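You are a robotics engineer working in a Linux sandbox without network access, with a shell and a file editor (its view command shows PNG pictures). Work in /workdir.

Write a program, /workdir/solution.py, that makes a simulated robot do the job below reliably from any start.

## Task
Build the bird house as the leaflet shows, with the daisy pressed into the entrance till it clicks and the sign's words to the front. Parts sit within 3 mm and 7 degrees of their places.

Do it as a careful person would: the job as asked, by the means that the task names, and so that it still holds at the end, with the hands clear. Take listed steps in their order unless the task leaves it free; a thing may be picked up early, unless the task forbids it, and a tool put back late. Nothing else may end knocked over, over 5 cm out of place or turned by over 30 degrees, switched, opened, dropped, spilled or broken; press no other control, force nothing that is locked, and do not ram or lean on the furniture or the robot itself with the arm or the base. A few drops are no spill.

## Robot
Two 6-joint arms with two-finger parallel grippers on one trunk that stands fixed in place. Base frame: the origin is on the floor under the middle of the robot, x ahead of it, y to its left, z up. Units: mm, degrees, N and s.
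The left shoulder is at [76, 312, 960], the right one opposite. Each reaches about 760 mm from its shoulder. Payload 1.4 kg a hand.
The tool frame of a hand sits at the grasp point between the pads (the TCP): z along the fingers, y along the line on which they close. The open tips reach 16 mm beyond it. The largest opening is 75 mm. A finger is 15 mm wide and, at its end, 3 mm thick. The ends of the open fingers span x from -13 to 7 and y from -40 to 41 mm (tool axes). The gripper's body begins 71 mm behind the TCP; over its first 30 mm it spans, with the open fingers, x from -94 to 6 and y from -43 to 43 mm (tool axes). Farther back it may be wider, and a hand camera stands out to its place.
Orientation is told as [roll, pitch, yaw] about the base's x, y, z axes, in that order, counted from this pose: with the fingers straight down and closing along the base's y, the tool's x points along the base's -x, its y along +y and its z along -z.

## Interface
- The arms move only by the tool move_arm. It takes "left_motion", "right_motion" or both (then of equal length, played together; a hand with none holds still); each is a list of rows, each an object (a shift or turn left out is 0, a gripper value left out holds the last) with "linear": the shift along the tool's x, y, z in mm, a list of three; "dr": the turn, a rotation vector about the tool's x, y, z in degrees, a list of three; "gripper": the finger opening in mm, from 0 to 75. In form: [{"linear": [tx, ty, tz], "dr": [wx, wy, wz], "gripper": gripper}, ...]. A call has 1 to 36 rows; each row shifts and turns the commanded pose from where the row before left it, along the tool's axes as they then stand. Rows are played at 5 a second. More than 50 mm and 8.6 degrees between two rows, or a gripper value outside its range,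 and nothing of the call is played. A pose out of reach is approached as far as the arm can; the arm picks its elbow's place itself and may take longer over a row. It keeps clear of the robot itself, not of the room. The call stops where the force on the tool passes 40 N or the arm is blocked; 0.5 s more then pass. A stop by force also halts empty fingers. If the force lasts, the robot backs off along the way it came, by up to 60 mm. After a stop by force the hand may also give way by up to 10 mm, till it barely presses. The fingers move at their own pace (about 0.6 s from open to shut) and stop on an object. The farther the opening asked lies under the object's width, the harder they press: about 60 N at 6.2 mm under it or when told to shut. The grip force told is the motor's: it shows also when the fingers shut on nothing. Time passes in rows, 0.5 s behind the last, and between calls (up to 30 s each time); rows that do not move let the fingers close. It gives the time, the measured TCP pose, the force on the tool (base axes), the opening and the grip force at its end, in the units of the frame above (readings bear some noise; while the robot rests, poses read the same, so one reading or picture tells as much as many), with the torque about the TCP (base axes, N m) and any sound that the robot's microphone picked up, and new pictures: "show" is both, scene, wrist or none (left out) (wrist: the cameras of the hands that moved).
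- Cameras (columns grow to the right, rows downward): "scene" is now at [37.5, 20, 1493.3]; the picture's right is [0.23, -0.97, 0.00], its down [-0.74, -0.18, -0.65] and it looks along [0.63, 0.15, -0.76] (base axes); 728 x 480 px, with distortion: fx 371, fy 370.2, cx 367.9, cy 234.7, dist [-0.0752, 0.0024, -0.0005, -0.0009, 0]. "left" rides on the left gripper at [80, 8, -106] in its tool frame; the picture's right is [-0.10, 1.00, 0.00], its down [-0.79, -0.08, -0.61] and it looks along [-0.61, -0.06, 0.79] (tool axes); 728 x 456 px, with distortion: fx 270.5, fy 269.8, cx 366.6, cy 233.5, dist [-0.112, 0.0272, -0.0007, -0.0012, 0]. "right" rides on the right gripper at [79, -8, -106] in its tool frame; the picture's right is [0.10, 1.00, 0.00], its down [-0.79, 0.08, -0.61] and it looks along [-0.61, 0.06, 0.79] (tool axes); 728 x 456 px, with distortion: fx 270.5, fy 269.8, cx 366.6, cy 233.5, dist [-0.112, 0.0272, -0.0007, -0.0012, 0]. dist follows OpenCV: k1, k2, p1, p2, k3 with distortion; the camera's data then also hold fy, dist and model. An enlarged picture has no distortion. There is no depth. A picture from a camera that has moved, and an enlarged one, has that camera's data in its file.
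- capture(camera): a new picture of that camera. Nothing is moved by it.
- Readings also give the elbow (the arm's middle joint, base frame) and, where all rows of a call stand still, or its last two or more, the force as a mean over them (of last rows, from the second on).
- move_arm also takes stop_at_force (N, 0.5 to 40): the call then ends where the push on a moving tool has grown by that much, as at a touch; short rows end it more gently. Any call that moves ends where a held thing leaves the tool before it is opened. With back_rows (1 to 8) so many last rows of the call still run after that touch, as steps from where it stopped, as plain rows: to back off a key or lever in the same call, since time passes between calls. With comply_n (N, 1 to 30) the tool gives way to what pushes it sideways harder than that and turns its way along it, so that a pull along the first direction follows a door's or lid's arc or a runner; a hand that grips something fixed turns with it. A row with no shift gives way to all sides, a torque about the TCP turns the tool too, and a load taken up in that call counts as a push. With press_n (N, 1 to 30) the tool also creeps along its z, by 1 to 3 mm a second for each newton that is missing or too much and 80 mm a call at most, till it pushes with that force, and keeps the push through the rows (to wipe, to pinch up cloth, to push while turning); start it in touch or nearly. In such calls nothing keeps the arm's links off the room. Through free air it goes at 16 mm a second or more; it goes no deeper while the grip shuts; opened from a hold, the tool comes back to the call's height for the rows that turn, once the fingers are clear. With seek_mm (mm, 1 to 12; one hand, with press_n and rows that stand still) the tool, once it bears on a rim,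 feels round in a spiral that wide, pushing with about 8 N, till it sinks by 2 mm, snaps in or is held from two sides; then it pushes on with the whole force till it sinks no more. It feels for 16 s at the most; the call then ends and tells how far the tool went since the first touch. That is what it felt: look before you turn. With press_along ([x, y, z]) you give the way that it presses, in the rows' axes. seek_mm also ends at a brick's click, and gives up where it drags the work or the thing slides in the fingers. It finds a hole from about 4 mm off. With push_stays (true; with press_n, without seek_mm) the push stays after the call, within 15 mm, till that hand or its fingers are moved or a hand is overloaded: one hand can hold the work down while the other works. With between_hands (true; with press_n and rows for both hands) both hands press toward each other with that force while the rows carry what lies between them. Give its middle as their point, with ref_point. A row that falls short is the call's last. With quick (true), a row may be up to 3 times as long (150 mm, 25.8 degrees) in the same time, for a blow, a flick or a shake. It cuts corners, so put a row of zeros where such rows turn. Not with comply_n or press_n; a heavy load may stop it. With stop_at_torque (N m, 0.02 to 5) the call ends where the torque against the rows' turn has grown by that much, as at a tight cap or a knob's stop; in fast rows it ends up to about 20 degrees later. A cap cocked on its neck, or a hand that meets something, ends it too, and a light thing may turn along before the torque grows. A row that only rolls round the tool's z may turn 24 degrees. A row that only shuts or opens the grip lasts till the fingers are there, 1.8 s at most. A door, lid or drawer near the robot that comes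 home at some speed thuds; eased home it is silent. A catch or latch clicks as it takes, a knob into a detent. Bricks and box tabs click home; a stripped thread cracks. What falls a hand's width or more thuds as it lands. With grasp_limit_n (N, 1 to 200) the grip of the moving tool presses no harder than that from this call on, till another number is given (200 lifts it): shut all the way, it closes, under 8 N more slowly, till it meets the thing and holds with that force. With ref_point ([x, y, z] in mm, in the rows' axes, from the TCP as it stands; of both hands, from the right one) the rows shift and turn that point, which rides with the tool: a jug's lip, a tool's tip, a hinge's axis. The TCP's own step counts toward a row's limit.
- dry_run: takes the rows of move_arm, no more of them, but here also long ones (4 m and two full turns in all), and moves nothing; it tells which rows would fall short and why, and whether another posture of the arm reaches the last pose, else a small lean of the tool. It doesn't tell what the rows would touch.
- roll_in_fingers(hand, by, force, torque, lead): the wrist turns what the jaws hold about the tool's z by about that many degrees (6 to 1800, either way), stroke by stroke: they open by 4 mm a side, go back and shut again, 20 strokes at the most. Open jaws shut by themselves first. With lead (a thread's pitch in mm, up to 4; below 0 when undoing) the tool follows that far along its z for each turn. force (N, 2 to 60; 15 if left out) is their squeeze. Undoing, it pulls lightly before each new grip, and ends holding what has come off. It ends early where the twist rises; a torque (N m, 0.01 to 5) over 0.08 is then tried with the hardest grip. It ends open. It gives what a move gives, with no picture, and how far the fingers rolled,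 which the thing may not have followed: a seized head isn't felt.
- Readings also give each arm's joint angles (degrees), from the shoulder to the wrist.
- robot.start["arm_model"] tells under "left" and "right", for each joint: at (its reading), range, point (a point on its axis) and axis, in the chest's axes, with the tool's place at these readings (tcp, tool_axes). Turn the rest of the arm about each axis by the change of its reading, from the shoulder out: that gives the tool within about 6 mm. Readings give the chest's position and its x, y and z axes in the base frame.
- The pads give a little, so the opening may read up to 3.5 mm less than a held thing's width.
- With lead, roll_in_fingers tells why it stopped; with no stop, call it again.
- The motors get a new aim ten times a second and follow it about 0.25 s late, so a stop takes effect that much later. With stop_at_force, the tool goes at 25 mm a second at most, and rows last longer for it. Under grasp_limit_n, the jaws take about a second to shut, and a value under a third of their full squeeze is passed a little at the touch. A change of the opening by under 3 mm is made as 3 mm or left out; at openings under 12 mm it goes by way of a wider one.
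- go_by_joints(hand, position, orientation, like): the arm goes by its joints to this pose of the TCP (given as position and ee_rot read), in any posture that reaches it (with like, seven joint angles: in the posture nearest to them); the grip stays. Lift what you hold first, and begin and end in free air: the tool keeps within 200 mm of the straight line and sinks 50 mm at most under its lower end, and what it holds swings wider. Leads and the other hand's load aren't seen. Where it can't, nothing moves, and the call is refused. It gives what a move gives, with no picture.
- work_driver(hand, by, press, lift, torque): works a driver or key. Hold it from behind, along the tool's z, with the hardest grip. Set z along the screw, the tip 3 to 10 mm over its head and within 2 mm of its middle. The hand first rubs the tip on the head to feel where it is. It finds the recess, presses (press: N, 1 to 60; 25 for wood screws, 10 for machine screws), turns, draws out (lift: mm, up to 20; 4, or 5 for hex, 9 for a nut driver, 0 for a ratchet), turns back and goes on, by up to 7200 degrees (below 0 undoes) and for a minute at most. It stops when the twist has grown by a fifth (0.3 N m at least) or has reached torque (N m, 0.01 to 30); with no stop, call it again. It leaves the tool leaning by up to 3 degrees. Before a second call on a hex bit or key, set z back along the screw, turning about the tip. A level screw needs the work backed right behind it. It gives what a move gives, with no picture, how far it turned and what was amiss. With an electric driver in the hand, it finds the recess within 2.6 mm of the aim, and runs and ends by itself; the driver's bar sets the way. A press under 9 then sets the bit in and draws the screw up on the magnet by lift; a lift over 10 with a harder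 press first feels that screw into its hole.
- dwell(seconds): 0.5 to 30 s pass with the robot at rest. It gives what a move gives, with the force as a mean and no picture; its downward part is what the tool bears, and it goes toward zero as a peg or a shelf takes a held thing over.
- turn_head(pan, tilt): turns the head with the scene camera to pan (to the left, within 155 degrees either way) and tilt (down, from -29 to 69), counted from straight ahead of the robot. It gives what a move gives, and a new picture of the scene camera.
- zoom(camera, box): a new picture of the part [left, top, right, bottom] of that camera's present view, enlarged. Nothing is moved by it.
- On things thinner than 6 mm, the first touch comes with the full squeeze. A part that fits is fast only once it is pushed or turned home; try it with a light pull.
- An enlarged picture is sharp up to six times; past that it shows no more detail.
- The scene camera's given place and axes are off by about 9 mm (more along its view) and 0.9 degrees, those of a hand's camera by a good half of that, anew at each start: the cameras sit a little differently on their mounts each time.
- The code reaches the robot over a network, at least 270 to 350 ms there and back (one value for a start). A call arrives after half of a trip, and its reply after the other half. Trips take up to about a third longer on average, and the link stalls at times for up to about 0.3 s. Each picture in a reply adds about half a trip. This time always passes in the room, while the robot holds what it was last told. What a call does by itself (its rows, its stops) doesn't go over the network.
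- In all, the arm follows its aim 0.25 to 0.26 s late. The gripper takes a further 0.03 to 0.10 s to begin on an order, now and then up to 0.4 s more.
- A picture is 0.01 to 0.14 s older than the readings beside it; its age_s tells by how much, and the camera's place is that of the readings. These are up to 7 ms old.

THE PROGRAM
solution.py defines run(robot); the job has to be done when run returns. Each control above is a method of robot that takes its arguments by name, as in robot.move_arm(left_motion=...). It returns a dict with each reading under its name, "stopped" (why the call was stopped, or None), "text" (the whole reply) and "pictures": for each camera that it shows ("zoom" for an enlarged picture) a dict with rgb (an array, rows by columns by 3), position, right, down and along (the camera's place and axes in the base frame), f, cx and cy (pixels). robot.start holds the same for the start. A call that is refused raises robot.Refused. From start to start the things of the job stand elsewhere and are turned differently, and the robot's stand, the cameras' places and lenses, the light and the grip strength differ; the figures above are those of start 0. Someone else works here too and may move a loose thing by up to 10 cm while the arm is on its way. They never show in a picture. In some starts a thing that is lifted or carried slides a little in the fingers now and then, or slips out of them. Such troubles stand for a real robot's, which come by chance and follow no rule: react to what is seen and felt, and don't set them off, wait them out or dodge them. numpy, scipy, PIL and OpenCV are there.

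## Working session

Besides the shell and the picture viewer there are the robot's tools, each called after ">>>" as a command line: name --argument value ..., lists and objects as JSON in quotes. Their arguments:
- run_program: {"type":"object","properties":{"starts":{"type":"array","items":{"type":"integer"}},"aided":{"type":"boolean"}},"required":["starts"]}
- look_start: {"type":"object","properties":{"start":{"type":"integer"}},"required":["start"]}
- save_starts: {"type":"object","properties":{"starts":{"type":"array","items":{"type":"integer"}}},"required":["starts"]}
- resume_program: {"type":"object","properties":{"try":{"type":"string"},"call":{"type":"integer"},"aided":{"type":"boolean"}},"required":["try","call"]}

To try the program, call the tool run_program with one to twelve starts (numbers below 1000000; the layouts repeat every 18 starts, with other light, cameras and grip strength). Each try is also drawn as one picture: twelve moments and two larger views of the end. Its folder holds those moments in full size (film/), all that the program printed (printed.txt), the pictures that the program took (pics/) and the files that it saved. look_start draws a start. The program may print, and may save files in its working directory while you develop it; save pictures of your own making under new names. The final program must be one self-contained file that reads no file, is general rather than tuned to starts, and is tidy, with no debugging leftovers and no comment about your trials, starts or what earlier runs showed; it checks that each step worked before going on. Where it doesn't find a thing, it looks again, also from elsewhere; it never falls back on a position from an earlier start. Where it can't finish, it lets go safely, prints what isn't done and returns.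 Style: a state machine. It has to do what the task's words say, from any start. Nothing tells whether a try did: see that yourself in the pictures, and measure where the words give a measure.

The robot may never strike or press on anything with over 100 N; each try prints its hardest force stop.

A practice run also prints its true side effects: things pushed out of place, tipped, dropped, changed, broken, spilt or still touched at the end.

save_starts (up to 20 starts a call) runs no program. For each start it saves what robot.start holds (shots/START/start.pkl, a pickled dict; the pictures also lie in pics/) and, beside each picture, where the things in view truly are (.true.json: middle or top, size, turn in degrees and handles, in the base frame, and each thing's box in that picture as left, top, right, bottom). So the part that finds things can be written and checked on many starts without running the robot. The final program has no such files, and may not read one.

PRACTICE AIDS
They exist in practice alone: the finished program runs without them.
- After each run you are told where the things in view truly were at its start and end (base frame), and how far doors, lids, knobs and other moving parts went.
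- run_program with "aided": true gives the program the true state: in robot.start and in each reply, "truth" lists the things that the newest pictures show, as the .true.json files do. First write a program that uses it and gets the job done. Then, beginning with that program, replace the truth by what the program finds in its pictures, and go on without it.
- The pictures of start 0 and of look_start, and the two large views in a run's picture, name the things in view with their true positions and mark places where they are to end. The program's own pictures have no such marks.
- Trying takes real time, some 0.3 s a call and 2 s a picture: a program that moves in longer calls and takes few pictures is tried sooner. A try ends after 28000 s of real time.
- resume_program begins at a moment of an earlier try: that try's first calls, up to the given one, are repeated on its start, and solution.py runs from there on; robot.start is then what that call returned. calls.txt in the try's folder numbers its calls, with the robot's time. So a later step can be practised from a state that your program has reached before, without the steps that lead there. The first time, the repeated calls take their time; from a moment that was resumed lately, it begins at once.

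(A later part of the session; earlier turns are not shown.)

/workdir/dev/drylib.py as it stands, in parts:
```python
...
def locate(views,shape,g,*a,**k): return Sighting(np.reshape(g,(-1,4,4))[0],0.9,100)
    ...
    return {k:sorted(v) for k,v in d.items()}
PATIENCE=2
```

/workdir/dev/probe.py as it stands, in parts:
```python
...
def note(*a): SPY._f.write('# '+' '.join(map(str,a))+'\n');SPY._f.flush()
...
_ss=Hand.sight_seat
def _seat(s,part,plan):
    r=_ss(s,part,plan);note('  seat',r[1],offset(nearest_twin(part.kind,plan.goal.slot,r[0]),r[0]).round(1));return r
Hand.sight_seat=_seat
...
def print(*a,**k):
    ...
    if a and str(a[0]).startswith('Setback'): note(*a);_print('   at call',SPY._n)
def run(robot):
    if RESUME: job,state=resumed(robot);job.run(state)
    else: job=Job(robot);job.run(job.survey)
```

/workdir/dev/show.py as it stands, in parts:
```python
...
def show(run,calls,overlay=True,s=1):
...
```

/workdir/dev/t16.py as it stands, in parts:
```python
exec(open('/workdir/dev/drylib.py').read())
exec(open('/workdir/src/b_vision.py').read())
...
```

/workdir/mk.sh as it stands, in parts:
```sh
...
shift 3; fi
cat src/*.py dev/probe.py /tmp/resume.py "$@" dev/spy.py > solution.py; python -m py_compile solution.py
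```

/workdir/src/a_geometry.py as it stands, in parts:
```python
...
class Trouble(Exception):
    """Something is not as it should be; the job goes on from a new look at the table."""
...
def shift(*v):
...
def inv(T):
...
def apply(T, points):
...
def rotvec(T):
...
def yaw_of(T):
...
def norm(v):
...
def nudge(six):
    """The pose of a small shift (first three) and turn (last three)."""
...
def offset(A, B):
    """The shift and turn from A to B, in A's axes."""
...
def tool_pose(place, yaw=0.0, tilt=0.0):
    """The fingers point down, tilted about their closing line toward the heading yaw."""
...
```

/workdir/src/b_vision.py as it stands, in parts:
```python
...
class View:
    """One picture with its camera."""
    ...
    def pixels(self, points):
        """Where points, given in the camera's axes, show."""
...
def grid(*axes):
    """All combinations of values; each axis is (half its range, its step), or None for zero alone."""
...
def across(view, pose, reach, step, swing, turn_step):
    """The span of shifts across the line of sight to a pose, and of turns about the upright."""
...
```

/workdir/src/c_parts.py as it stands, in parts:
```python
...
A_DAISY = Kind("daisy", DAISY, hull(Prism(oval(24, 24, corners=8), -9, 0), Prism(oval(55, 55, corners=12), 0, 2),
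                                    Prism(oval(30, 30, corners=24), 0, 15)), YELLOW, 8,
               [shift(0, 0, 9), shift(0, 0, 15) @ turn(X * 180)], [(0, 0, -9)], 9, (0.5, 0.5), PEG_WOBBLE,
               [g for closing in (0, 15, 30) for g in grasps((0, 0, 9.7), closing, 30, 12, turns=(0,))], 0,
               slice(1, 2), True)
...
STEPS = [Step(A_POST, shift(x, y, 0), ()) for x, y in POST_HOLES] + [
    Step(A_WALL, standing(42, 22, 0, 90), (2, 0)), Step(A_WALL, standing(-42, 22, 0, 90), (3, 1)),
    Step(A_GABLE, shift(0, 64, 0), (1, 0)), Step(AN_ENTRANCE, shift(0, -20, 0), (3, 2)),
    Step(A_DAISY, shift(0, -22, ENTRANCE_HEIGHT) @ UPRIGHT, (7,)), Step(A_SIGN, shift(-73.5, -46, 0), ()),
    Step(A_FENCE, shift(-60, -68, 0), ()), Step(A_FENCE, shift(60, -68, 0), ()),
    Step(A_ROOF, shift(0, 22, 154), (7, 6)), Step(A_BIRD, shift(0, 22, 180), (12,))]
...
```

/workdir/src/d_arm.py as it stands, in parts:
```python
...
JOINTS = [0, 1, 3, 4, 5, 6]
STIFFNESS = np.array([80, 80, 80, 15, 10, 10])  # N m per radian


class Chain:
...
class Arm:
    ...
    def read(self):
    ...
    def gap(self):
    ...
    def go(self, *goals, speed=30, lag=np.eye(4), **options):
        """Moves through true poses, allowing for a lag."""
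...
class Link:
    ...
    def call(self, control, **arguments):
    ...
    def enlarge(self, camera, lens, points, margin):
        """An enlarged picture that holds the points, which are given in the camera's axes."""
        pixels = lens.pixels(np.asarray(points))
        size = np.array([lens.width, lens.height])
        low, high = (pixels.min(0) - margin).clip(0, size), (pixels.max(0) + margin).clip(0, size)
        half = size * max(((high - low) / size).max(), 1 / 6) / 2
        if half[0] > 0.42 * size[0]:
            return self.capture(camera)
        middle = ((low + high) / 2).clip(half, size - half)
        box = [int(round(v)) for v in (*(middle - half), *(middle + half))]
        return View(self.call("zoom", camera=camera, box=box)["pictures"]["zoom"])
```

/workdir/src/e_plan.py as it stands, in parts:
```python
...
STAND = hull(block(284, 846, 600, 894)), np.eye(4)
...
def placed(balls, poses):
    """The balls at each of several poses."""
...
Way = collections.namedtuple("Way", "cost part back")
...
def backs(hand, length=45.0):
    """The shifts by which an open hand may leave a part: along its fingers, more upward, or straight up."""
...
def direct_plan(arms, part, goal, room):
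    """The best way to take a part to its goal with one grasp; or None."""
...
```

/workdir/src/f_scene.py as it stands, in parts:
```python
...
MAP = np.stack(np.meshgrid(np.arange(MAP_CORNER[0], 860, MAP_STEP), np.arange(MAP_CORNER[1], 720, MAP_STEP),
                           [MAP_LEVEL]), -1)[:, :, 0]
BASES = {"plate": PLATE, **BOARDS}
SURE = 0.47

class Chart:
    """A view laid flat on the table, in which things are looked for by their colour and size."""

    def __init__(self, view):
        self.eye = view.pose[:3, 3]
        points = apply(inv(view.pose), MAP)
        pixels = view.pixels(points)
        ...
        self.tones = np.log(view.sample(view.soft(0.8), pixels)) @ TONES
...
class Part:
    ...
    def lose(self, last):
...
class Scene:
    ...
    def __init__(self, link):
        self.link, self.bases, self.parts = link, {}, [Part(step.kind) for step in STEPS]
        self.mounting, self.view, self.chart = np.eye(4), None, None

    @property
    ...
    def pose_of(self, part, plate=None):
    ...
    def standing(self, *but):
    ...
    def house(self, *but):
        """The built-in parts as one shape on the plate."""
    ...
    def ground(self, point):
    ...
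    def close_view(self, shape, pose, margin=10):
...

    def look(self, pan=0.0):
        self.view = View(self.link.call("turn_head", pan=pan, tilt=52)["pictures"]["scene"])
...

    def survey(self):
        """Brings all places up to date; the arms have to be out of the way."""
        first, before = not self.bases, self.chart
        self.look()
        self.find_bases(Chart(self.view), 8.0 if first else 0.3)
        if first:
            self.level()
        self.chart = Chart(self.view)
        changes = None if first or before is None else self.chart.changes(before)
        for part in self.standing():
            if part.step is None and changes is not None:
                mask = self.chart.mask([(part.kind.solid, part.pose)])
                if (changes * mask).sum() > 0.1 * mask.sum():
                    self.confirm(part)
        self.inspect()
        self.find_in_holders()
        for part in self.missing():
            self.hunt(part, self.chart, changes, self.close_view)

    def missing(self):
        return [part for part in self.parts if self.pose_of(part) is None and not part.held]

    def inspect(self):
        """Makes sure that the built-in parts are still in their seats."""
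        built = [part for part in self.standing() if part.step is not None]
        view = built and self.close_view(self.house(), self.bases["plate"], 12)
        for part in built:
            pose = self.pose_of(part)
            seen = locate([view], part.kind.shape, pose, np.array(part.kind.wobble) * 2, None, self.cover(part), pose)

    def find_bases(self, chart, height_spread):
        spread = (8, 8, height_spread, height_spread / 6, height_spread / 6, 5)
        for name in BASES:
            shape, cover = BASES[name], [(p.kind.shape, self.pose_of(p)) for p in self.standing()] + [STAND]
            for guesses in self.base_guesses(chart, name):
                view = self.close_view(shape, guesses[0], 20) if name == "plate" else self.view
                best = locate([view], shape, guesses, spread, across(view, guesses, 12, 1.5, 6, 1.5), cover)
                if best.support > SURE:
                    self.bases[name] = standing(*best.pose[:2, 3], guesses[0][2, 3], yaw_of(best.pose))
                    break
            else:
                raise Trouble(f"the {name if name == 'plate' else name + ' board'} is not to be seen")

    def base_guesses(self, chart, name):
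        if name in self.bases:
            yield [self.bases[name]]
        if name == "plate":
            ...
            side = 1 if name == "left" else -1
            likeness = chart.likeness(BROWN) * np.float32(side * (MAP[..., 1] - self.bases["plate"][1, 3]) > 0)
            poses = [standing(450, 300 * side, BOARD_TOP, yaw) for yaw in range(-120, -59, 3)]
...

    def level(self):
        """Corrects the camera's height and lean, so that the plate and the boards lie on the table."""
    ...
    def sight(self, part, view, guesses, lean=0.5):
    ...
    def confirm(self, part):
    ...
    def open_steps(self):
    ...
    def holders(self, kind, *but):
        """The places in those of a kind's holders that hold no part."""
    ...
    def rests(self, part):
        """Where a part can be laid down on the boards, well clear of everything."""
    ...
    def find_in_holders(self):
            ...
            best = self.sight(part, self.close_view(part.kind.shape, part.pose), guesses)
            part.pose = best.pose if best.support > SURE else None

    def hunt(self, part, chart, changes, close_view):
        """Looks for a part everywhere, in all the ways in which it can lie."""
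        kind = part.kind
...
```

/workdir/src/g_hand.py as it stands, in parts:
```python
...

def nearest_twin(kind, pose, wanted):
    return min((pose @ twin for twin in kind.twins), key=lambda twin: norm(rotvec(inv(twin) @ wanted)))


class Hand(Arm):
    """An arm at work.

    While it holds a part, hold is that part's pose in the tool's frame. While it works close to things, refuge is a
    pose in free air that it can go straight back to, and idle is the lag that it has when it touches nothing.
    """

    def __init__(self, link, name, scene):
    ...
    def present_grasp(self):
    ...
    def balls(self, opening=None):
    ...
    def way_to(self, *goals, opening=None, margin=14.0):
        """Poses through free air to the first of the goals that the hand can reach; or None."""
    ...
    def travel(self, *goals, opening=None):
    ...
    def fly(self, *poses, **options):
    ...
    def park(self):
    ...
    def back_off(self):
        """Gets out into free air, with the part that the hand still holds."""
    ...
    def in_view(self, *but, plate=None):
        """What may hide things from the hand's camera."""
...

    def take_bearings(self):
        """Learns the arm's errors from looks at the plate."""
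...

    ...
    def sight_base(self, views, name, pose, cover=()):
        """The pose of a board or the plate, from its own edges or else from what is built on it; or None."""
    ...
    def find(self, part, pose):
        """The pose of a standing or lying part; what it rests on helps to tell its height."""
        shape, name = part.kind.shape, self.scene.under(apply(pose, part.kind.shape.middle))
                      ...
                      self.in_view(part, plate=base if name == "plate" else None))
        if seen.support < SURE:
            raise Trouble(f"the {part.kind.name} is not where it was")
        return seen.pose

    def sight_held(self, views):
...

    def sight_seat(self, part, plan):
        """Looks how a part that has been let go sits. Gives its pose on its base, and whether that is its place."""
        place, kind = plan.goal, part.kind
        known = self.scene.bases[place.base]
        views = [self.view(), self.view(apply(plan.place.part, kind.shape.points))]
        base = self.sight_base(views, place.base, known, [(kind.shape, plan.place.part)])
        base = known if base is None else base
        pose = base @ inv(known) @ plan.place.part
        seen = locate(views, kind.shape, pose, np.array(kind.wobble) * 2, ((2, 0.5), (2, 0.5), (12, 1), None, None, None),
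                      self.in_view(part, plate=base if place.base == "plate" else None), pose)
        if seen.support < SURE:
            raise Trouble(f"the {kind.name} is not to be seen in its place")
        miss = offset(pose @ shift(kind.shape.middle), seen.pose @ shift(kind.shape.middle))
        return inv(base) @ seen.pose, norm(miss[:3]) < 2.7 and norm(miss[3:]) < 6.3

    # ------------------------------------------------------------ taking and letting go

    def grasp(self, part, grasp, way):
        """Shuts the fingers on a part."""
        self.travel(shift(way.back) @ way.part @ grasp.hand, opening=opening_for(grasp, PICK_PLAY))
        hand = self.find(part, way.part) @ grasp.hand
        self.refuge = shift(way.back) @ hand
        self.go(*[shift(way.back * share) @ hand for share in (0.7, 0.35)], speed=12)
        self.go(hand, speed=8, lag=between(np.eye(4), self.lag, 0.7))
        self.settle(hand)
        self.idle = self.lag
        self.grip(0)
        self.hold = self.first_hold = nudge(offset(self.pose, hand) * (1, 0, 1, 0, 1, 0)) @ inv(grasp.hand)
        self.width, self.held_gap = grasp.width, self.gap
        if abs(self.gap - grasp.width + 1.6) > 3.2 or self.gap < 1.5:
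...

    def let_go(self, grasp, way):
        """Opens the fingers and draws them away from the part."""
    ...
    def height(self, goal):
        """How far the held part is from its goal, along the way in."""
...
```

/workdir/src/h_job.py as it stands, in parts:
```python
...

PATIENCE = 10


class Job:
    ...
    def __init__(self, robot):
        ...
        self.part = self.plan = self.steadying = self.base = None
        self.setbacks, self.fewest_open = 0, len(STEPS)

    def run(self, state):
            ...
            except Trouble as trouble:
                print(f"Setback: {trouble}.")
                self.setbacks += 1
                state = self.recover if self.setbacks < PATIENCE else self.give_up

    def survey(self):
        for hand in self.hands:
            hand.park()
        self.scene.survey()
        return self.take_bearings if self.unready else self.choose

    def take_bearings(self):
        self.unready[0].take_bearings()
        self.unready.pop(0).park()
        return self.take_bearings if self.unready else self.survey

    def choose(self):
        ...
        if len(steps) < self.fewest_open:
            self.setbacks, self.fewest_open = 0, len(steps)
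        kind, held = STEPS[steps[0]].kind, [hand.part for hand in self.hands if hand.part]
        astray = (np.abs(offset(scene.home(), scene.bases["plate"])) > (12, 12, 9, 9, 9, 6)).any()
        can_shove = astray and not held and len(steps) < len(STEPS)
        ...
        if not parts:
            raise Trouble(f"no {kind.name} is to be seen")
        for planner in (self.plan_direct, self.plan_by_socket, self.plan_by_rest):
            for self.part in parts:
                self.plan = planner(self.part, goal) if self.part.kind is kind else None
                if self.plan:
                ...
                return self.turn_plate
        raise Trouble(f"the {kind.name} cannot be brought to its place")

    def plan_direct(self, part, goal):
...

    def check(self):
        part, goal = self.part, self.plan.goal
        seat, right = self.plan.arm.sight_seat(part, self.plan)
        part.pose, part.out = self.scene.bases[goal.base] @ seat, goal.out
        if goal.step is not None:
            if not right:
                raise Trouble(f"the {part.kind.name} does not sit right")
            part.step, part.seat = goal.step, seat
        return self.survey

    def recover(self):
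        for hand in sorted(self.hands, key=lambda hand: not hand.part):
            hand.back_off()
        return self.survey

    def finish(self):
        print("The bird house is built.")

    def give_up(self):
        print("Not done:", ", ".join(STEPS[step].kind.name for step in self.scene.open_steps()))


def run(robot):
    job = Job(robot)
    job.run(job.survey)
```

```bash
cd /workdir && python - <<'E'
def sub(p,old,new,n=1):
    s=open(p).read();assert s.count(old)>=1,(p,old);open(p,'w').write(s.replace(old,new,n))
def span(p,a,b,new):
    s=open(p).read();i=s.index(a);j=s.index(b,i) if b else len(s);open(p,'w').write(s[:i]+new+s[j:])
sub('src/d_arm.py','''        pixels = lens.pixels(np.asarray(points))
''','''        pixels = lens.pixels(points)
''')
sub('src/d_arm.py','''        half = size * max(((high - low) / size).max(), 1 / 6) / 2
''','''        finest = lens.focal[0] / max(np.median(points[:, 2]), 100) / FINEST
        half = size * max(((high - low) / size).max(), 1 / 6, finest) / 2
''')
sub('src/d_arm.py','''STIFFNESS = np.array([80, 80, 80, 15, 10, 10])  # N m per radian
''','''STIFFNESS = np.array([80, 80, 80, 15, 10, 10])  # N m per radian
FINEST = 5.0  # pixels per mm, beyond which no picture is enlarged
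''')
f='src/f_scene.py'
sub(f,'''        self.mounting, self.view, self.chart = np.eye(4), None, None
''','''        self.mounting, self.pans, self.view, self.chart = np.eye(4), [0, 18, -18], None, None
''')
span(f,'    def look(self','    def find_bases','''    def survey(self):
        """Brings all places up to date; the arms have to be out of the way."""
        first, before = not self.bases, self.chart
        self.view = View(self.link.call("turn_head", pan=self.pans[0], tilt=52)["pictures"]["scene"])
        self.view.pose = self.view.pose @ self.mounting
        self.find_bases(Chart(self.view), 8.0 if first else 0.3)
        if first:
            self.level()
        self.chart = Chart(self.view)
        changes = None if before is None else self.chart.changes(before)
        for part in self.standing():
            if part.step is None and changes is not None:
                mask = self.chart.mask([(part.kind.solid, part.pose)])
                if (changes * mask).sum() > 0.1 * mask.sum():
                    self.confirm(part)
        self.find_in_holders()
        for part in self.missing():
            self.find_in_slot(part) or self.hunt(part, self.chart, changes, self.close_view)
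        self.inspect(changes)

    def missing(self):
        return [part for part in self.parts if self.pose_of(part) is None and not part.held]

    def inspect(self, changes):
        """Makes sure that the built-in parts are in their seats; one that shows elsewhere is loose again."""
        built = [part for part in self.standing() if part.step is not None]
        view = built and self.close_view(self.house(), self.bases["plate"], 12)
        for part in built:
            pose, step = self.pose_of(part), part.step
            seen = locate([view], part.kind.shape, pose, np.array(part.kind.wobble) * 2, None, self.cover(part), pose)
            if seen.support < 0.4 and seen.shown > 20:
                part.lose(pose)
                if not (self.find_in_slot(part) or self.hunt(part, self.chart, changes, self.close_view)):
                    part.step = step

''')
span(f,'    def find_bases','    def base_guesses','''    def find_bases(self, chart, height_spread):
        spread, bases = (8, 8, height_spread, height_spread / 6, height_spread / 6, 5), dict(self.bases)
        for name, shape in BASES.items():
            cover = [(part.kind.shape, self.pose_of(part)) for part in self.standing()] + [STAND]
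            for guesses in self.base_guesses(chart, name, bases):
                view = self.close_view(shape, guesses[0], 20) if name == "plate" else self.view
                best = locate([view], shape, guesses, spread, across(view, guesses, 12, 1.5, 6, 1.5), cover)
                if best.support > SURE:
                    bases[name] = standing(*best.pose[:2, 3], guesses[0][2, 3], yaw_of(best.pose))
                    break
            else:
                self.pans.append(self.pans.pop(0))
                raise Trouble(f"the {name if name == 'plate' else name + ' board'} is not to be seen")
        self.bases = bases

''')
sub(f,'''    def base_guesses(self, chart, name):
        if name in self.bases:
            yield [self.bases[name]]''','''    @staticmethod
    def base_guesses(chart, name, bases):
        if name in bases:
            yield [bases[name]]''')
sub(f,'''side * (MAP[..., 1] - self.bases["plate"][1, 3]) > 0)''','''side * (MAP[..., 1] - bases["plate"][1, 3]) > 0)''')
sub(f,'''    def hunt(self, part, chart, changes, close_view):
        """Looks for a part everywhere, in all the ways in which it can lie."""''','''    def find_in_slot(self, part):
        """Looks for a part in the open slot at which it was last seen. Tells whether it is there, seated or not."""
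        kind = part.kind
        for place in map(self.slot, self.open_steps() if part.last is not None else ()):
            if STEPS[place.step].kind is kind and norm((place.pose - part.last)[:3, 3]) < 25:
                guesses = [place.pose @ nudge((0, 0, height, x, y, 0)) for height in {0, min(kind.sink, 11), kind.sink}
                           for x, y in grid((12, 12), (12, 12))]
                view = self.close_view(kind.shape, place.pose, 14)
                seen = locate([view], kind.shape, place.pose, np.array(kind.wobble) * 2, None, self.cover(part))
                if seen.support < 0.6:
                    seen = self.sight(part, view, guesses, 6)
                if seen.support > SURE:
                    self.settle(part, place, inv(self.bases["plate"]) @ seen.pose)
                    return True
        return False

    def settle(self, part, place, seat):
        """Notes where a part stands on the base of a place: built in, if that is how it sits."""
        part.pose, part.out = self.bases[place.base] @ seat, place.out
        if place.step is not None and seated(part.kind, place.slot, seat):
            part.step, part.seat = place.step, seat

    def hunt(self, part, chart, changes, close_view):
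        """Looks for a part everywhere, in all the ways in which it can lie. Tells whether it is found."""''')
sub(f,'''                    part.pose = best.pose
                    return
''','''                    part.pose = best.pose
                    return True
        return False
''')
sub(f,'''class Chart:''','''def nearest_twin(kind, pose, wanted):
    return min((pose @ twin for twin in kind.twins), key=lambda twin: norm(rotvec(inv(twin) @ wanted)))


def seated(kind, slot, seat):
    middle = shift(kind.shape.middle)
    miss = offset(nearest_twin(kind, slot, seat) @ middle, seat @ middle)
    return norm(miss[:3]) < 2.7 and norm(miss[3:] * (1, 1, kind is not A_DAISY)) < 6.3


class Chart:''')
g='src/g_hand.py'
span(g,'def nearest_twin','class Hand','')
span(g,'    def sight_seat','    # ------------------------------------------------------------ taking','''    def sight_seat(self, part, plan):
        """Looks how a part that has been let go sits. Gives its pose on its base; or None."""
        place, kind = plan.goal, part.kind
        known = self.scene.bases[place.base]
        views = [self.view(), self.view(apply(plan.place.part, kind.shape.points))]
        base = self.sight_base(views, place.base, known, [(kind.shape, plan.place.part)])
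        base = known if base is None else base
        pose = base @ inv(known) @ plan.place.part
        seen = locate(views, kind.shape, pose, np.array(kind.wobble) * 2,
                      ((2, 0.5), (2, 0.5), (12, 1), None, None, (9, 3) if kind.rolls else None),
                      self.in_view(part, plate=base if place.base == "plate" else None), pose)
        return inv(base) @ seen.pose if seen.support > SURE else None

    def step_back(self):
        """Moves to where the hand's camera has another view of what is before it."""
        self.travel(*[shift(back) @ self.pose for back in backs(self.pose, 35)[::-1]])

    def look_around(self):
        """Looks for the missing parts from above."""
        for reach, heading in ((300, 0), (420, -30), (460, -55), (440, 0)):
            heading *= self.side
            place = apply(standing(*self.shoulder[:2], 0, heading), (reach, 0, 1030))
            if self.scene.missing() and (poses := self.way_to(tool_pose(place, heading, 15))):
                self.fly(*poses)
                chart = Chart(self.view())
                for part in self.scene.missing():
                    self.scene.hunt(part, chart, None, lambda shape, pose, _: self.view(apply(pose, shape.points), 30))

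''')
sub(g,'''        hand = self.find(part, way.part) @ grasp.hand
''','''        pose = self.find(part, way.part)
        if pose is None:
            self.step_back()
            pose = self.find(part, way.part)
            if pose is None:
                if part.step is None:
                    part.lose(part.pose)
                raise Trouble(f"the {part.kind.name} is not where it was")
            self.travel(shift(way.back) @ pose @ grasp.hand)
        hand = pose @ grasp.hand
''')
sub(g,'''        if seen.support < SURE:
            raise Trouble(f"the {part.kind.name} is not where it was")
        return seen.pose
''','''        return seen.pose if seen.support > SURE else None
''')
sub(g,'''"""The pose of a standing or lying part; what it rests on helps to tell its height."""''','''"""The pose of a standing or lying part, or None; what it rests on helps to tell its height."""''')
sub(g,'''    def let_go(self, grasp, way):''','''    def put_down(self):
        """Lowers the held part onto the nearest bare piece of board or table and lets it go there."""
        kind, hand, room = self.part.kind, self.pose, self.room()
        lowest = apply(hand @ self.hold, kind.solid.points)[:, 2].min()
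        spots = sorted(grid((300, 30), (300, 30), None), key=norm)
        goals = [shift(spot + Z * (self.scene.ground(hand[:3, 3] + spot) + 9 - lowest)) @ hand for spot in spots]
        self.travel(*itertools.compress(goals, room.gap(placed(self.balls(75), goals)) > 8))
        self.go(shift(0, 0, -12) @ self.pose, speed=5, lag=self.idle)
        self.let_go(self.present_grasp(), Way(0, self.pose @ self.hold, Z * 60))

    def let_go(self, grasp, way):''')
h='src/h_job.py'
sub(h,'PATIENCE = 10\n','PATIENCE = 24  # surveys and setbacks in a row that bring the house no further\n')
sub(h,'''        self.setbacks, self.fewest_open = 0, len(STEPS)
''','''        self.fruitless, self.fewest_open = 0, len(STEPS)
''')
span(h,'                print(f"Setback','    def take_bearings','''                print(f"Setback: {trouble}.")
                self.fruitless += 1
                state = self.recover if self.fruitless < PATIENCE else self.give_up

    def survey(self):
        self.fruitless, self.plan = self.fruitless + 1, None
        if self.fruitless > PATIENCE:
            return self.give_up
        for hand in self.hands:
            hand.park()
        self.scene.survey()
        return self.take_bearings if self.unready else self.choose

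''')
sub(h,'''            self.setbacks, self.fewest_open = 0, len(steps)
        kind, held = STEPS[steps[0]].kind, [hand.part for hand in self.hands if hand.part]
''','''            self.fruitless, self.fewest_open = 0, len(steps)
        kind, held = STEPS[steps[0]].kind, [hand.part for hand in self.hands if hand.part]
        if held and held[0].kind is not kind:
            return self.stow
''')
sub(h,'''            raise Trouble(f"no {kind.name} is to be seen")
''','''            return self.search
''')
sub(h,'planner(self.part, goal) if self.part.kind is kind else None','planner(self.part, goal)')
sub(h,'''        raise Trouble(f"the {kind.name} cannot be brought to its place")
''','''        if held:
            return self.stow
        raise Trouble(f"the {kind.name} cannot be brought to its place")

    def search(self):
        """Looks with the hands' cameras for parts that the head's camera does not show."""
        for hand in self.hands:
            hand.look_around()
            hand.park()
        return self.survey

    def stow(self):
        """Gets rid of a held part that cannot go to its place now."""
        hand = next(hand for hand in self.hands if hand.part)
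        self.part, room = hand.part, hand.room()
        stops = self.scene.holders(self.part.kind) + self.scene.rests(self.part)
        self.plan = min((direct_plan([hand], self.part, stop, room) for stop in stops), key=cost_of, default=None)
        if self.plan:
            return self.carry
        hand.put_down()
        return self.survey
''')
span(h,'    def check(self','def run(robot)','''    def check(self):
        """Looks, from a second place if need be, whether the part sits as it should."""
        hand, part, goal = self.plan.arm, self.part, self.plan.goal
        seat = hand.sight_seat(part, self.plan)
        if seat is None or not seated(part.kind, goal.slot, seat):
            hand.step_back()
            seat = hand.sight_seat(part, self.plan)
        if seat is None:
            raise Trouble(f"the {part.kind.name} is not to be seen in its place")
        self.scene.settle(part, goal, seat)
        if part.step != goal.step:
            raise Trouble(f"the {part.kind.name} does not sit right")
        return self.survey

    def recover(self):
        if self.plan:
            self.plan.grasp.cost += 1.5
        for hand in sorted(self.hands, key=lambda hand: not hand.part):
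            hand.back_off()
        return self.survey

    def finish(self):
        print("The bird house is built.")

    def give_up(self):
        for hand in self.hands:
            for action in (hand.back_off, *[hand.put_down] * bool(hand.part), hand.park):
                try:
                    action()
                except Trouble as trouble:
                    print(f"While letting go: {trouble}.")
        print("Not done:", ", ".join(STEPS[step].kind.name for step in self.scene.open_steps()))


''')
p='dev/probe.py'
sub(p,'''r=_ss(s,part,plan);note('  seat',r[1],offset(nearest_twin(part.kind,plan.goal.slot,r[0]),r[0]).round(1));return r''','''r=_ss(s,part,plan);note('  seat',r is not None and (seated(part.kind,plan.goal.slot,r),offset(nearest_twin(part.kind,plan.goal.slot,r),r).round(1)));return r''')
sub('dev/drylib.py','PATIENCE=2','PATIENCE=9')
E
export OMP_NUM_THREADS=1; bash dry.sh 0 1; ./mk.sh
```

```text
1 50s calls=309 rows=2832 built=14 pos:L20/20 pos:R20/30(turn>-90) pos:L20/20 pos:L20/30 pos:L20/30 sid:L4/30 sid:L4/30 pla:L71/30 ent:L4/30 dai:R30/-10 ent:L4/70 sig:R48/50 fen:R5/40 fen:L64/40 fen:R5/30 roo:R14/40 bir:R53/80 bir:L53/40 The bird house is built.
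0 30s calls=274 rows=2511 built=14 pos:L20/20 pos:L20/30(turn>-90) pos:L20/30 pos:L20/30 pos:L20/30 sid:L4/30 sid:L4/30 pla:L71/30 ent:L71/30 dai:R30/-10 ent:L4/70 sig:R48/50 fen:R64/40 fen:R5/40 roo:R14/40 bir:R53/40 The bird house is built.
```

>>> run_program --starts '[0,1,2,3]'

```text
start 0: the program ran to its end; ended at 1243 s after 680 calls; force stops 0; side effects: none; picture: runs/024_start0/film.png
truly, at the start (base frame, mm): lawn plate middle [487.0, 36.0, 758.0], turned -91.0 degrees; corner post middle [377.0, 444.0, 812.0], turned -96.0 degrees; corner post middle [370.0, 374.0, 812.0], turned -96.0 degrees; corner post middle [362.0, 304.0, 812.0], turned -96.0 degrees; corner post middle [355.0, 235.0, 812.0], turned -96.0 degrees; side wall middle [462.0, 395.0, 806.0], turned -96.0 degrees; side wall middle [449.0, 265.0, 806.0], turned -96.0 degrees; plain gable middle [572.0, 384.0, 833.0], turned -96.0 degrees; entrance gable middle [558.0, 254.0, 833.0], turned -96.0 degrees; pitched roof middle [573.0, -189.0, 802.0], turned -89.0 degrees; picket fence middle [382.0, -154.0, 782.0], turned -89.0 degrees; picket fence middle [385.0, -254.0, 782.0], turned -89.0 degrees; garden sign middle [467.0, -332.0, 800.0], turned -89.0 degrees; wooden bird middle [582.0, -333.0, 779.0], turned -89.0 degrees; daisy ring middle [467.0, -214.0, 768.0], turned -94.0 degrees; art brush middle [340.0, -540.0, 755.0], turned -90.0 degrees
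truly, at the end (base frame, mm): lawn plate middle [420.0, 50.0, 758.0], turned -89.0 degrees; corner post middle [401.0, 7.0, 811.0], turned -91.0 degrees; corner post middle [483.0, 93.0, 811.0], turned -90.0 degrees; corner post middle [485.0, 9.0, 811.0], turned -87.0 degrees; corner post middle [399.0, 91.0, 811.0], turned -86.0 degrees; side wall middle [442.0, 93.0, 816.0], turned -179.0 degrees; side wall middle [444.0, 8.0, 816.0], turned -179.0 degrees; plain gable middle [484.0, 50.0, 843.0], turned -89.0 degrees; entrance gable middle [401.0, 49.0, 843.0], turned -89.0 degrees; pitched roof middle [443.0, 50.0, 900.0], turned -89.0 degrees; picket fence middle [351.0, 108.0, 780.0], turned -89.0 degrees; picket fence middle [354.0, -12.0, 780.0], turned -89.0 degrees; garden sign middle [373.0, 121.0, 798.0], turned -90.0 degrees; wooden bird middle [581.0, -333.0, 779.0], turned -89.0 degrees; daisy ring middle [396.0, 49.0, 850.0], turned 91.0 degrees; art brush middle [340.0, -540.0, 755.0], turned -90.0 degrees
Setback: the bird is not where it was.
   at call 638
Setback: the bird cannot be brought to its place.
   at call 647
Setback: the bird cannot be brought to its place.
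   at call 650
Setback: the bird cannot be brought to its place.
   at call 653
Setback: the bird cannot be brought to its place.
   at call 656
Setback: the bird cannot be brought to its place.
   at call 659
Setback: the bird cannot be brought to its place.
   at call 662
Setback: the bird cannot be brought to its place.
   at call 665
Setback: the bird cannot be brought to its place.
   at call 668
Setback: the bird cannot be brought to its place.
   at call 671
Setback: the bird cannot be brought to its place.
   at call 674
Setback: the bird cannot be brought to its place.
   at call 677
Setback: the bird cannot be brought to its place.
   at call 680
Not done: bird
cpu 140.068029104 calls 680 t 1241.6

start 1: the program ran to its end; ended at 1383 s after 746 calls; force stops 0; side effects: none; picture: runs/024_start1/film.png
truly, at the start (base frame, mm): lawn plate middle [385.0, 25.0, 758.0], turned -6.0 degrees; corner post middle [282.0, 452.0, 812.0], turned -88.0 degrees; corner post middle [284.0, 382.0, 812.0], turned -88.0 degrees; corner post middle [287.0, 312.0, 812.0], turned -88.0 degrees; corner post middle [290.0, 242.0, 812.0], turned -88.0 degrees; side wall middle [373.0, 415.0, 806.0], turned -88.0 degrees; side wall middle [378.0, 286.0, 806.0], turned -88.0 degrees; plain gable middle [483.0, 420.0, 833.0], turned -88.0 degrees; entrance gable middle [488.0, 290.0, 833.0], turned -88.0 degrees; pitched roof middle [490.0, -195.0, 802.0], turned -89.0 degrees; picket fence middle [299.0, -159.0, 782.0], turned -89.0 degrees; picket fence middle [302.0, -259.0, 782.0], turned -89.0 degrees; garden sign middle [384.0, -337.0, 800.0], turned -89.0 degrees; wooden bird middle [458.0, -357.0, 763.0], turned 107.0 degrees; daisy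 ring middle [386.0, -142.0, 768.0], turned -2.0 degrees; roof board middle [411.0, -241.0, 759.0], turned -89.0 degrees
truly, at the end (base frame, mm): lawn plate middle [431.0, 60.0, 758.0], turned -89.0 degrees; corner post middle [412.0, 18.0, 811.0], turned 178.0 degrees; corner post middle [495.0, 104.0, 811.0], turned -179.0 degrees; corner post middle [411.0, 102.0, 811.0], turned -88.0 degrees; plain gable middle [495.0, 62.0, 843.0], turned -89.0 degrees; entrance gable middle [411.0, 60.0, 843.0], turned -89.0 degrees; pitched roof middle [452.0, 61.0, 900.0], turned -89.0 degrees; picket fence middle [362.0, 119.0, 780.0], turned -89.0 degrees; picket fence middle [364.0, -1.0, 780.0], turned -89.0 degrees; garden sign middle [384.0, 133.0, 798.0], turned -90.0 degrees; wooden bird middle [458.0, -357.0, 763.0], turned 107.0 degrees; daisy ring middle [406.0, 60.0, 850.0], turned -89.0 degrees; art brush middle [240.0, -540.0, 755.0], turned -90.0 degrees; gel swatch tile middle [340.0, -540.0, 751.0], turned -90.0 degrees; gel swatch tile middle [340.0, -450.0, 751.0], turned -90.0 degrees; gel pot lid middle [350.0, -680.0, 783.0], turned -90.0 degrees
truly, parts that move: thirty second key slides from 0 (shut) to 2 (open) mm: -0 at the start, -0 to -0 on the way, -0 at the end
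Setback: the bird cannot be brought to its place.
   at call 710
Setback: the bird cannot be brought to its place.
   at call 713
Setback: the bird cannot be brought to its place.
   at call 716
Setback: the bird cannot be brought to its place.
   at call 719
Setback: the bird cannot be brought to its place.
   at call 722
Setback: the bird cannot be brought to its place.
   at call 725
Setback: the bird cannot be brought to its place.
   at call 728
Setback: the bird cannot be brought to its place.
   at call 731
Setback: the bird cannot be brought to its place.
   at call 734
Setback: the bird cannot be brought to its place.
   at call 737
Setback: the bird cannot be brought to its place.
   at call 740
Setback: the bird cannot be brought to its place.
   at call 743
Setback: the bird cannot be brought to its place.
   at call 746
Not done: bird
cpu 170.035412495 calls 746 t 1381.1

start 2: the program ran to its end; ended at 1920 s after 1051 calls; force stops 0; side effects: none; picture: runs/024_start2/film.png
truly, at the start (base frame, mm): lawn plate middle [557.0, 98.0, 758.0], turned 179.0 degrees; corner post middle [420.0, 497.0, 812.0], turned -90.0 degrees; corner post middle [420.0, 427.0, 812.0], turned -90.0 degrees; corner post middle [421.0, 357.0, 812.0], turned -90.0 degrees; corner post middle [421.0, 287.0, 812.0], turned -90.0 degrees; side wall middle [510.0, 457.0, 806.0], turned -90.0 degrees; side wall middle [511.0, 327.0, 806.0], turned -90.0 degrees; plain gable middle [620.0, 458.0, 833.0], turned -90.0 degrees; entrance gable middle [621.0, 328.0, 833.0], turned -90.0 degrees; pitched roof middle [615.0, -149.0, 802.0], turned -92.0 degrees; picket fence middle [427.0, -103.0, 782.0], turned -92.0 degrees; picket fence middle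 [423.0, -203.0, 782.0], turned -92.0 degrees; garden sign middle [501.0, -285.0, 800.0], turned -92.0 degrees; wooden bird middle [674.0, -299.0, 778.0], turned -23.0 degrees; daisy ring middle [494.0, -148.0, 768.0], turned 70.0 degrees; art brush middle [390.0, -490.0, 755.0], turned -90.0 degrees
truly, at the end (base frame, mm): lawn plate middle [467.0, 99.0, 758.0], turned -91.0 degrees; corner post middle [448.0, 141.0, 811.0], turned -91.0 degrees; corner post middle [532.0, 140.0, 811.0], turned -91.0 degrees; corner post middle [447.0, 57.0, 811.0], turned -3.0 degrees; plain gable middle [532.0, 99.0, 843.0], turned -91.0 degrees; entrance gable middle [448.0, 99.0, 843.0], turned -91.0 degrees; pitched roof middle [490.0, 99.0, 900.0], turned -90.0 degrees; picket fence middle [400.0, 159.0, 780.0], turned -91.0 degrees; picket fence middle [398.0, 39.0, 780.0], turned -91.0 degrees; garden sign middle [423.0, 172.0, 798.0], turned -91.0 degrees; wooden bird middle [614.0, -293.0, 779.0], turned -49.0 degrees; daisy ring middle [443.0, 99.0, 850.0], turned -91.0 degrees; art brush middle [390.0, -490.0, 755.0], turned -90.0 degrees; gel swatch tile middle [490.0, -490.0, 751.0], turned -90.0 degrees; gel pot lid middle [500.0, -630.0, 783.0], turned -90.0 degrees; gel pot middle [500.0, -630.0, 768.0], turned -90.0 degrees
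truly, parts that move: thirty second key slides from 0 (shut) to 2 (open) mm: -0 at the start, -0 to -0 on the way, -0 at the end; sixty second key slides from 0 (shut) to 2 (open) mm: -0 at the start, -0 to -0 on the way, -0 at the end
Setback: the fence has slid in the fingers.
   at call 647
Setback: the bird has slid in the fingers.
   at call 760
Setback: the bird does not go in.
   at call 868
Setback: the bird is not where it was.
   at call 942
Setback: the bird is not where it was.
   at call 954
Setback: the bird is not where it was.
   at call 966
Setback: the bird is not where it was.
   at call 978
Setback: the bird is not where it was.
   at call 990
Setback: the bird is not where it was.
   at call 1002
Setback: the bird is not where it was.
   at call 1014
Setback: the bird is not where it was.
   at call 1026
Setback: the bird is not where it was.
   at call 1038
Setback: the bird is not where it was.
   at call 1050
Not done: bird
cpu 260.869752857 calls 1051 t 1919.9

start 3: the program ran to its end; ended at 2393 s after 1268 calls; force stops 0; side effects: none; picture: runs/024_start3/film.png
truly, at the start (base frame, mm): lawn plate middle [331.0, 16.0, 758.0], turned -99.0 degrees; corner post middle [224.0, 416.0, 812.0], turned -92.0 degrees; corner post middle [221.0, 346.0, 812.0], turned -92.0 degrees; corner post middle [218.0, 276.0, 812.0], turned -92.0 degrees; corner post middle [216.0, 206.0, 812.0], turned -92.0 degrees; side wall middle [312.0, 372.0, 806.0], turned -92.0 degrees; side wall middle [307.0, 242.0, 806.0], turned -92.0 degrees; plain gable middle [422.0, 368.0, 833.0], turned -92.0 degrees; entrance gable middle [417.0, 238.0, 833.0], turned -92.0 degrees; pitched roof middle [436.0, -233.0, 802.0], turned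 -96.0 degrees; picket fence middle [252.0, -172.0, 782.0], turned -96.0 degrees; picket fence middle [241.0, -271.0, 782.0], turned -96.0 degrees; garden sign middle [311.0, -360.0, 800.0], turned -96.0 degrees; wooden bird middle [425.0, -376.0, 779.0], turned -96.0 degrees; daisy ring middle [325.0, -214.0, 768.0], turned 32.0 degrees; roof board middle [352.0, -269.0, 759.0], turned -96.0 degrees
truly, at the end (base frame, mm): lawn plate middle [419.0, 19.0, 758.0], turned -88.0 degrees; corner post middle [401.0, -24.0, 811.0], turned 179.0 degrees; corner post middle [482.0, 63.0, 811.0], turned -178.0 degrees; corner post middle [484.0, -21.0, 811.0], turned 2.0 degrees; corner post middle [398.0, 60.0, 811.0], turned -86.0 degrees; side wall middle [440.0, 62.0, 816.0], turned -178.0 degrees; side wall middle [443.0, -22.0, 816.0], turned 2.0 degrees; plain gable middle [483.0, 21.0, 843.0], turned -89.0 degrees; entrance gable middle [400.0, 19.0, 843.0], turned -88.0 degrees; pitched roof middle [436.0, -233.0, 802.0], turned -96.0 degrees; picket fence middle [252.0, -172.0, 782.0], turned -96.0 degrees; picket fence middle [241.0, -271.0, 782.0], turned -96.0 degrees; garden sign middle [305.0, -392.0, 775.0], turned -97.0 degrees; wooden bird middle [425.0, -376.0, 779.0], turned -96.0 degrees; daisy ring middle [395.0, 19.0, 850.0], turned -88.0 degrees; art brush middle [190.0, -590.0, 755.0], turned -90.0 degrees
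truly, parts that move: thirty second key slides from 0 (shut) to 2 (open) mm: -0 at the start, -0 to -0 on the way, -0 at the end
Setback: the sign has slid in the fingers.
   at call 501
Setback: the sign is not to be seen in its place.
   at call 530
Not done: sign, fence, fence, roof, bird
cpu 378.791870886 calls 1268 t 2392.6
```

```bash
cd /workdir; cat sp.sh; for r in 0 1; do echo == $r; awk '$1>=625' runs/024_start$r/vision.txt | grep -i -E "bird" | cut -c1-200 | head -30; done; grep bird runs/024_start0/vision.txt | head -5;  grep bird runs/024_start1/vision.txt | head -12
```

```text
#!/bin/bash
# sp.sh run from to : short spy log
awk -v a=${2:-0} -v b=${3:-99999} '$1!="#"{n=$1} n>=a && n<=b' runs/$1/spy.txt | grep -v -E "^[0-9]+ (capture|zoom)" | sed 's/stopped=None {}//; s/move_arm//; s/_motion//; s/ g=[0-9.]*//; s/[{}'"'"']//g; s/, / /g; s/  */ /g' | cut -c1-${4:-200}
== 0
635 bird sup=0.36 n=105 d=[-2.58  1.97 -0.13 -0.03 -0.48  1.06] at=[ 594.9 -330.6  762.6] yaw=-85.9 up=1.00
638 bird sup=0.39 n=109 d=[-2.48  1.52 -0.03  0.18 -0.52  0.62] at=[ 594.9 -330.7  763.1] yaw=-86.2 up=1.00
642 bird sup=0.46 n=132 d=[ 1.33 -0.34  0.03  0.04 -0.09  2.54] at=[ 593.  -332.6  768. ] yaw=-86.2 up=1.00
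643 bird sup=0.45 n=123 d=[ 1.13  1.63 -0.35  1.23  0.77  2.9 ] at=[ 594.3 -332.6  766.7] yaw=-87.1 up=1.00
644 bird sup=0.28 n=153 d=[-4.18 -0.7   1.04 -0.21 -0.    4.43] at=[754.4 113.  762. ] yaw=-160.6 up=1.00
645 bird sup=0.19 n=163 d=[-3.63 -1.3  -3.71 -0.24 -0.33 -0.02] at=[791.3 123.4 758.3] yaw=135.3 up=-0.00
646 bird sup=0.48 n=148 d=[ 1.15 -2.36  0.1   0.01 -0.09 -0.66] at=[797.3  71.1 761.1] yaw=-15.7 up=1.00
== 1
19 bird sup=0.47 n=132 d=[ 0.55  0.6   0.04  0.05 -0.03  2.47] at=[ 593.6 -332.7  768. ] yaw=-86.3 up=1.00
22 bird sup=0.48 n=123 d=[ 2.15 -0.69 -0.66  1.25  0.77  2.82] at=[ 594.9 -332.8  766.3] yaw=-87.2 up=1.00
635 bird sup=0.36 n=105 d=[-2.58  1.97 -0.13 -0.03 -0.48  1.06] at=[ 594.9 -330.6  762.6] yaw=-85.9 up=1.00
638 bird sup=0.39 n=109 d=[-2.48  1.52 -0.03  0.18 -0.52  0.62] at=[ 594.9 -330.7  763.1] yaw=-86.2 up=1.00
642 bird sup=0.46 n=132 d=[ 1.33 -0.34  0.03  0.04 -0.09  2.54] at=[ 593.  -332.6  768. ] yaw=-86.2 up=1.00
19 bird sup=0.23 n=123 d=[-0.61  4.79 -0.11 -0.04 -0.01  0.65] at=[ 488.4 -335.9  767.9] yaw=91.5 up=1.00
22 bird sup=0.52 n=140 d=[ 2.6   0.7   2.73  0.19 -2.58  0.36] at=[ 462.7 -348.4  762.3] yaw=107.6 up=0.00
```

View /workdir/runs/024_start2/film.png

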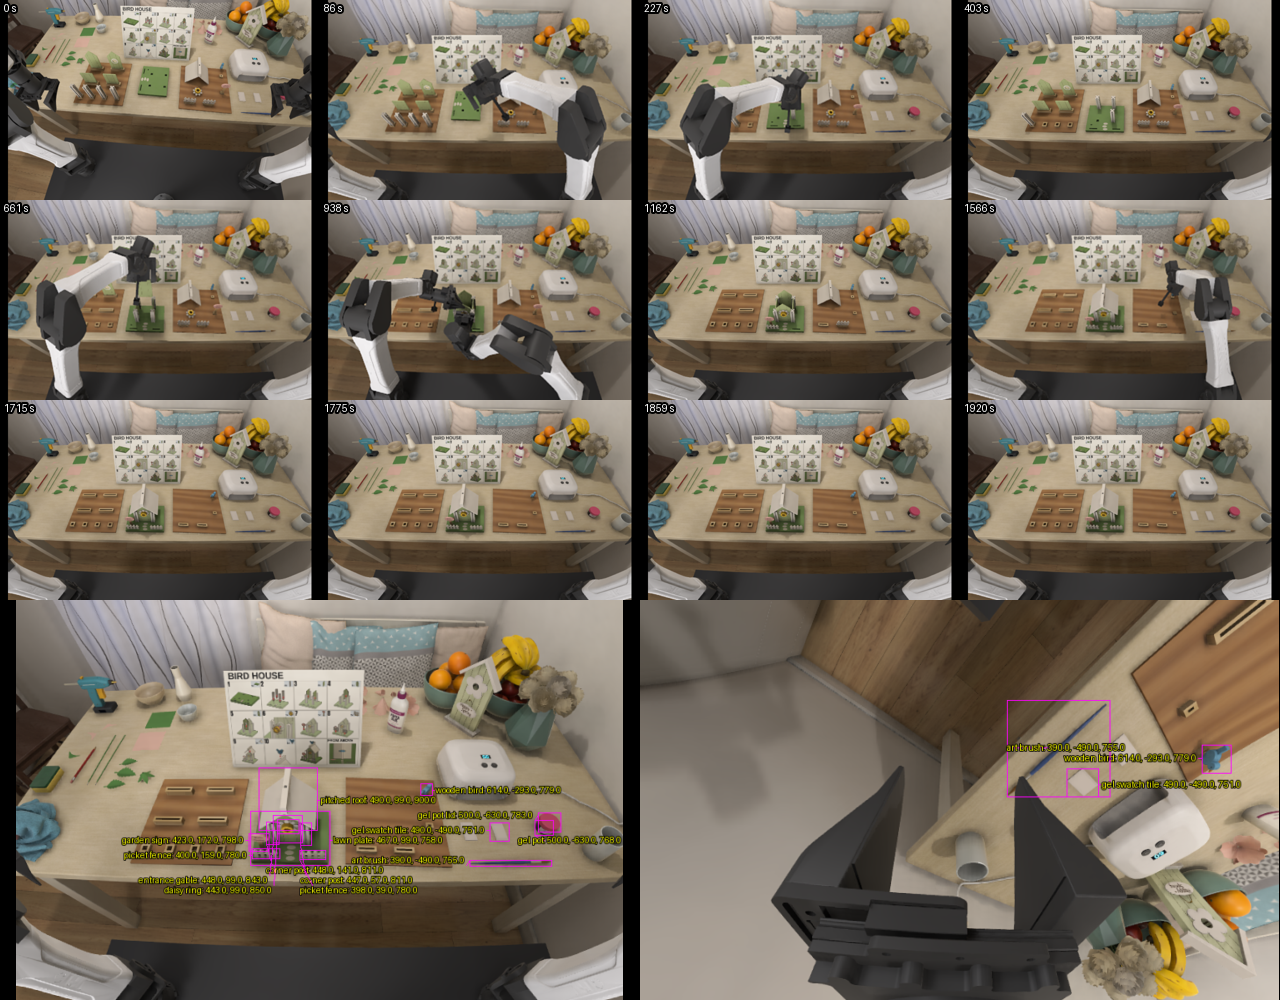

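```bash
cd /workdir && ./sp.sh 024_start0 628 645 | head -30; grep -E "^63[0-9] " runs/024_start0/vision.txt; python dev/show.py 024_start0 634 637 642 19
```

```text
628 right: 36 t=1152.4 p=[319.3 -484.7 1005.7] r=[-5.8 -7.9 -39.2] f=[2.5 -0.3 1.3] gap=22.4 
629 right: 12 t=1155.6 p=[184.6 -524.3 1017.3] r=[0.7 0.8 -54.7] f=[1.0 0.0 0.3] gap=22.4 
630 turn_head pan: 0 tilt: 52 t=1157.0 p=[184.6 -524.3 1017.3] r=[0.7 0.9 -54.7] f=[0.1 -0.3 0.5] gap=22.4 
# choose roof None
# pick bird 13
633 right: 24 t=1165.0 p=[561.4 -336.5 841.3] r=[1.4 -41.6 2.0] f=[0.4 -1.2 1.7] gap=66.8 
636 right: 2 t=1167.4 p=[558.3 -335.6 870.3] r=[1.4 -41.4 2.0] f=[-0.7 0.2 -0.4] gap=66.8 
# Setback: the bird is not where it was.
# recover bird 13
# survey bird 13
639 right: 24 t=1174.2 p=[181.3 -520.9 1014.5] r=[-0.3 1.2 -54.8] f=[1.3 -1.1 0.9] gap=66.8 
640 turn_head pan: 0 tilt: 52 t=1175.5 p=[181.4 -521.0 1014.4] r=[-0.3 1.2 -54.8] f=[0.3 -1.1 -0.7] gap=66.8 
631 plate sup=0.96 n=128 d=[ 0.02  0.   -0.    0.    0.   -0.01] at=[432.4  51.7 766. ] yaw=-88.7 up=1.00
631 left sup=0.86 n=259 d=[-0.02 -0.06  0.03  0.    0.    0.01] at=[488.8 331.4 756. ] yaw=-95.9 up=1.00
631 right sup=0.82 n=147 d=[ 0.03  0.06  0.02  0.   -0.    0.01] at=[ 506.2 -233.3  756. ] yaw=-88.7 up=1.00
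632 post sup=0.75 n=61 d=[ 0.15 -0.34  0.01  0.09  0.35 -0.88] at=[411.5  93.2 765.1] yaw=2.0 up=1.00
632 post sup=0.00 n=0 d=[ 0.  0.  0. -0. -0.  0.] at=[497.3  11.4 765.6] yaw=0.6 up=1.00
632 post sup=0.00 n=0 d=[ 0.  0.  0.  0.  0. -0.] at=[495.4  95.1 765.6] yaw=1.6 up=1.00
632 post sup=0.98 n=64 d=[0.02 0.2  0.03 0.11 0.28 0.54] at=[413.4   9.5 765.4] yaw=-0.2 up=1.00
632 side wall sup=0.00 n=0 d=[ 0.  0.  0. -0. -0.  0.] at=[455.4  10.2 766.3] yaw=1.3 up=1.00
632 side wall sup=0.00 n=0 d=[ 0.  0.  0.  0.  0. -0.] at=[453.2  94.3 766. ] yaw=0.8 up=1.00
632 plain gable sup=0.00 n=0 d=[ 0.  0.  0. -0.  0. -0.] at=[496.8  52.9 766. ] yaw=91.3 up=1.00
632 entrance gable sup=0.46 n=10 d=[ 0.05  0.52  0.18  0.57  0.11 -0.08] at=[412.8  51.4 766.4] yaw=-88.8 up=1.00
632 daisy sup=0.88 n=304 d=[-0.38  0.01 -0.25  0.62  0.19 -0.17] at=[410.9  51.  849.5] yaw=91.4 up=-0.00
632 sign sup=0.91 n=164 d=[-0.11  0.65  0.06  1.77 -0.2  -1.53] at=[385.5 123.9 766.2] yaw=-89.5 up=1.00
632 fence sup=0.86 n=218 d=[ 0.05 -0.2   0.02  0.62 -0.23 -0.04] at=[363.4 110.7 766.2] yaw=91.3 up=1.00
632 fence sup=0.86 n=205 d=[ 0.44  0.21 -0.12 -0.55 -0.38  0.13] at=[365.9  -9.4 766.1] yaw=91.1 up=1.00
632 roof sup=0.72 n=135 d=[ 0.08 -0.93 -1.4   1.4   0.02  0.41] at=[456.4  51.8 919.2] yaw=91.0 up=1.00
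635 right sup=0.61 n=52 d=[ 0.83 -2.32 -3.37 -0.43 -0.19  0.23] at=[ 503.9 -234.1  752.6] yaw=-88.5 up=1.00
635 bird sup=0.36 n=105 d=[-2.58  1.97 -0.13 -0.03 -0.48  1.06] at=[ 594.9 -330.6  762.6] yaw=-85.9 up=1.00
638 right sup=0.76 n=47 d=[ 0.94 -2.04 -3.49 -0.33 -0.41  0.32] at=[ 504.2 -234.2  752.5] yaw=-88.4 up=1.00
638 bird sup=0.39 n=109 d=[-2.48  1.52 -0.03  0.18 -0.52  0.62] at=[ 594.9 -330.7  763.1] yaw=-86.2 up=1.00
```

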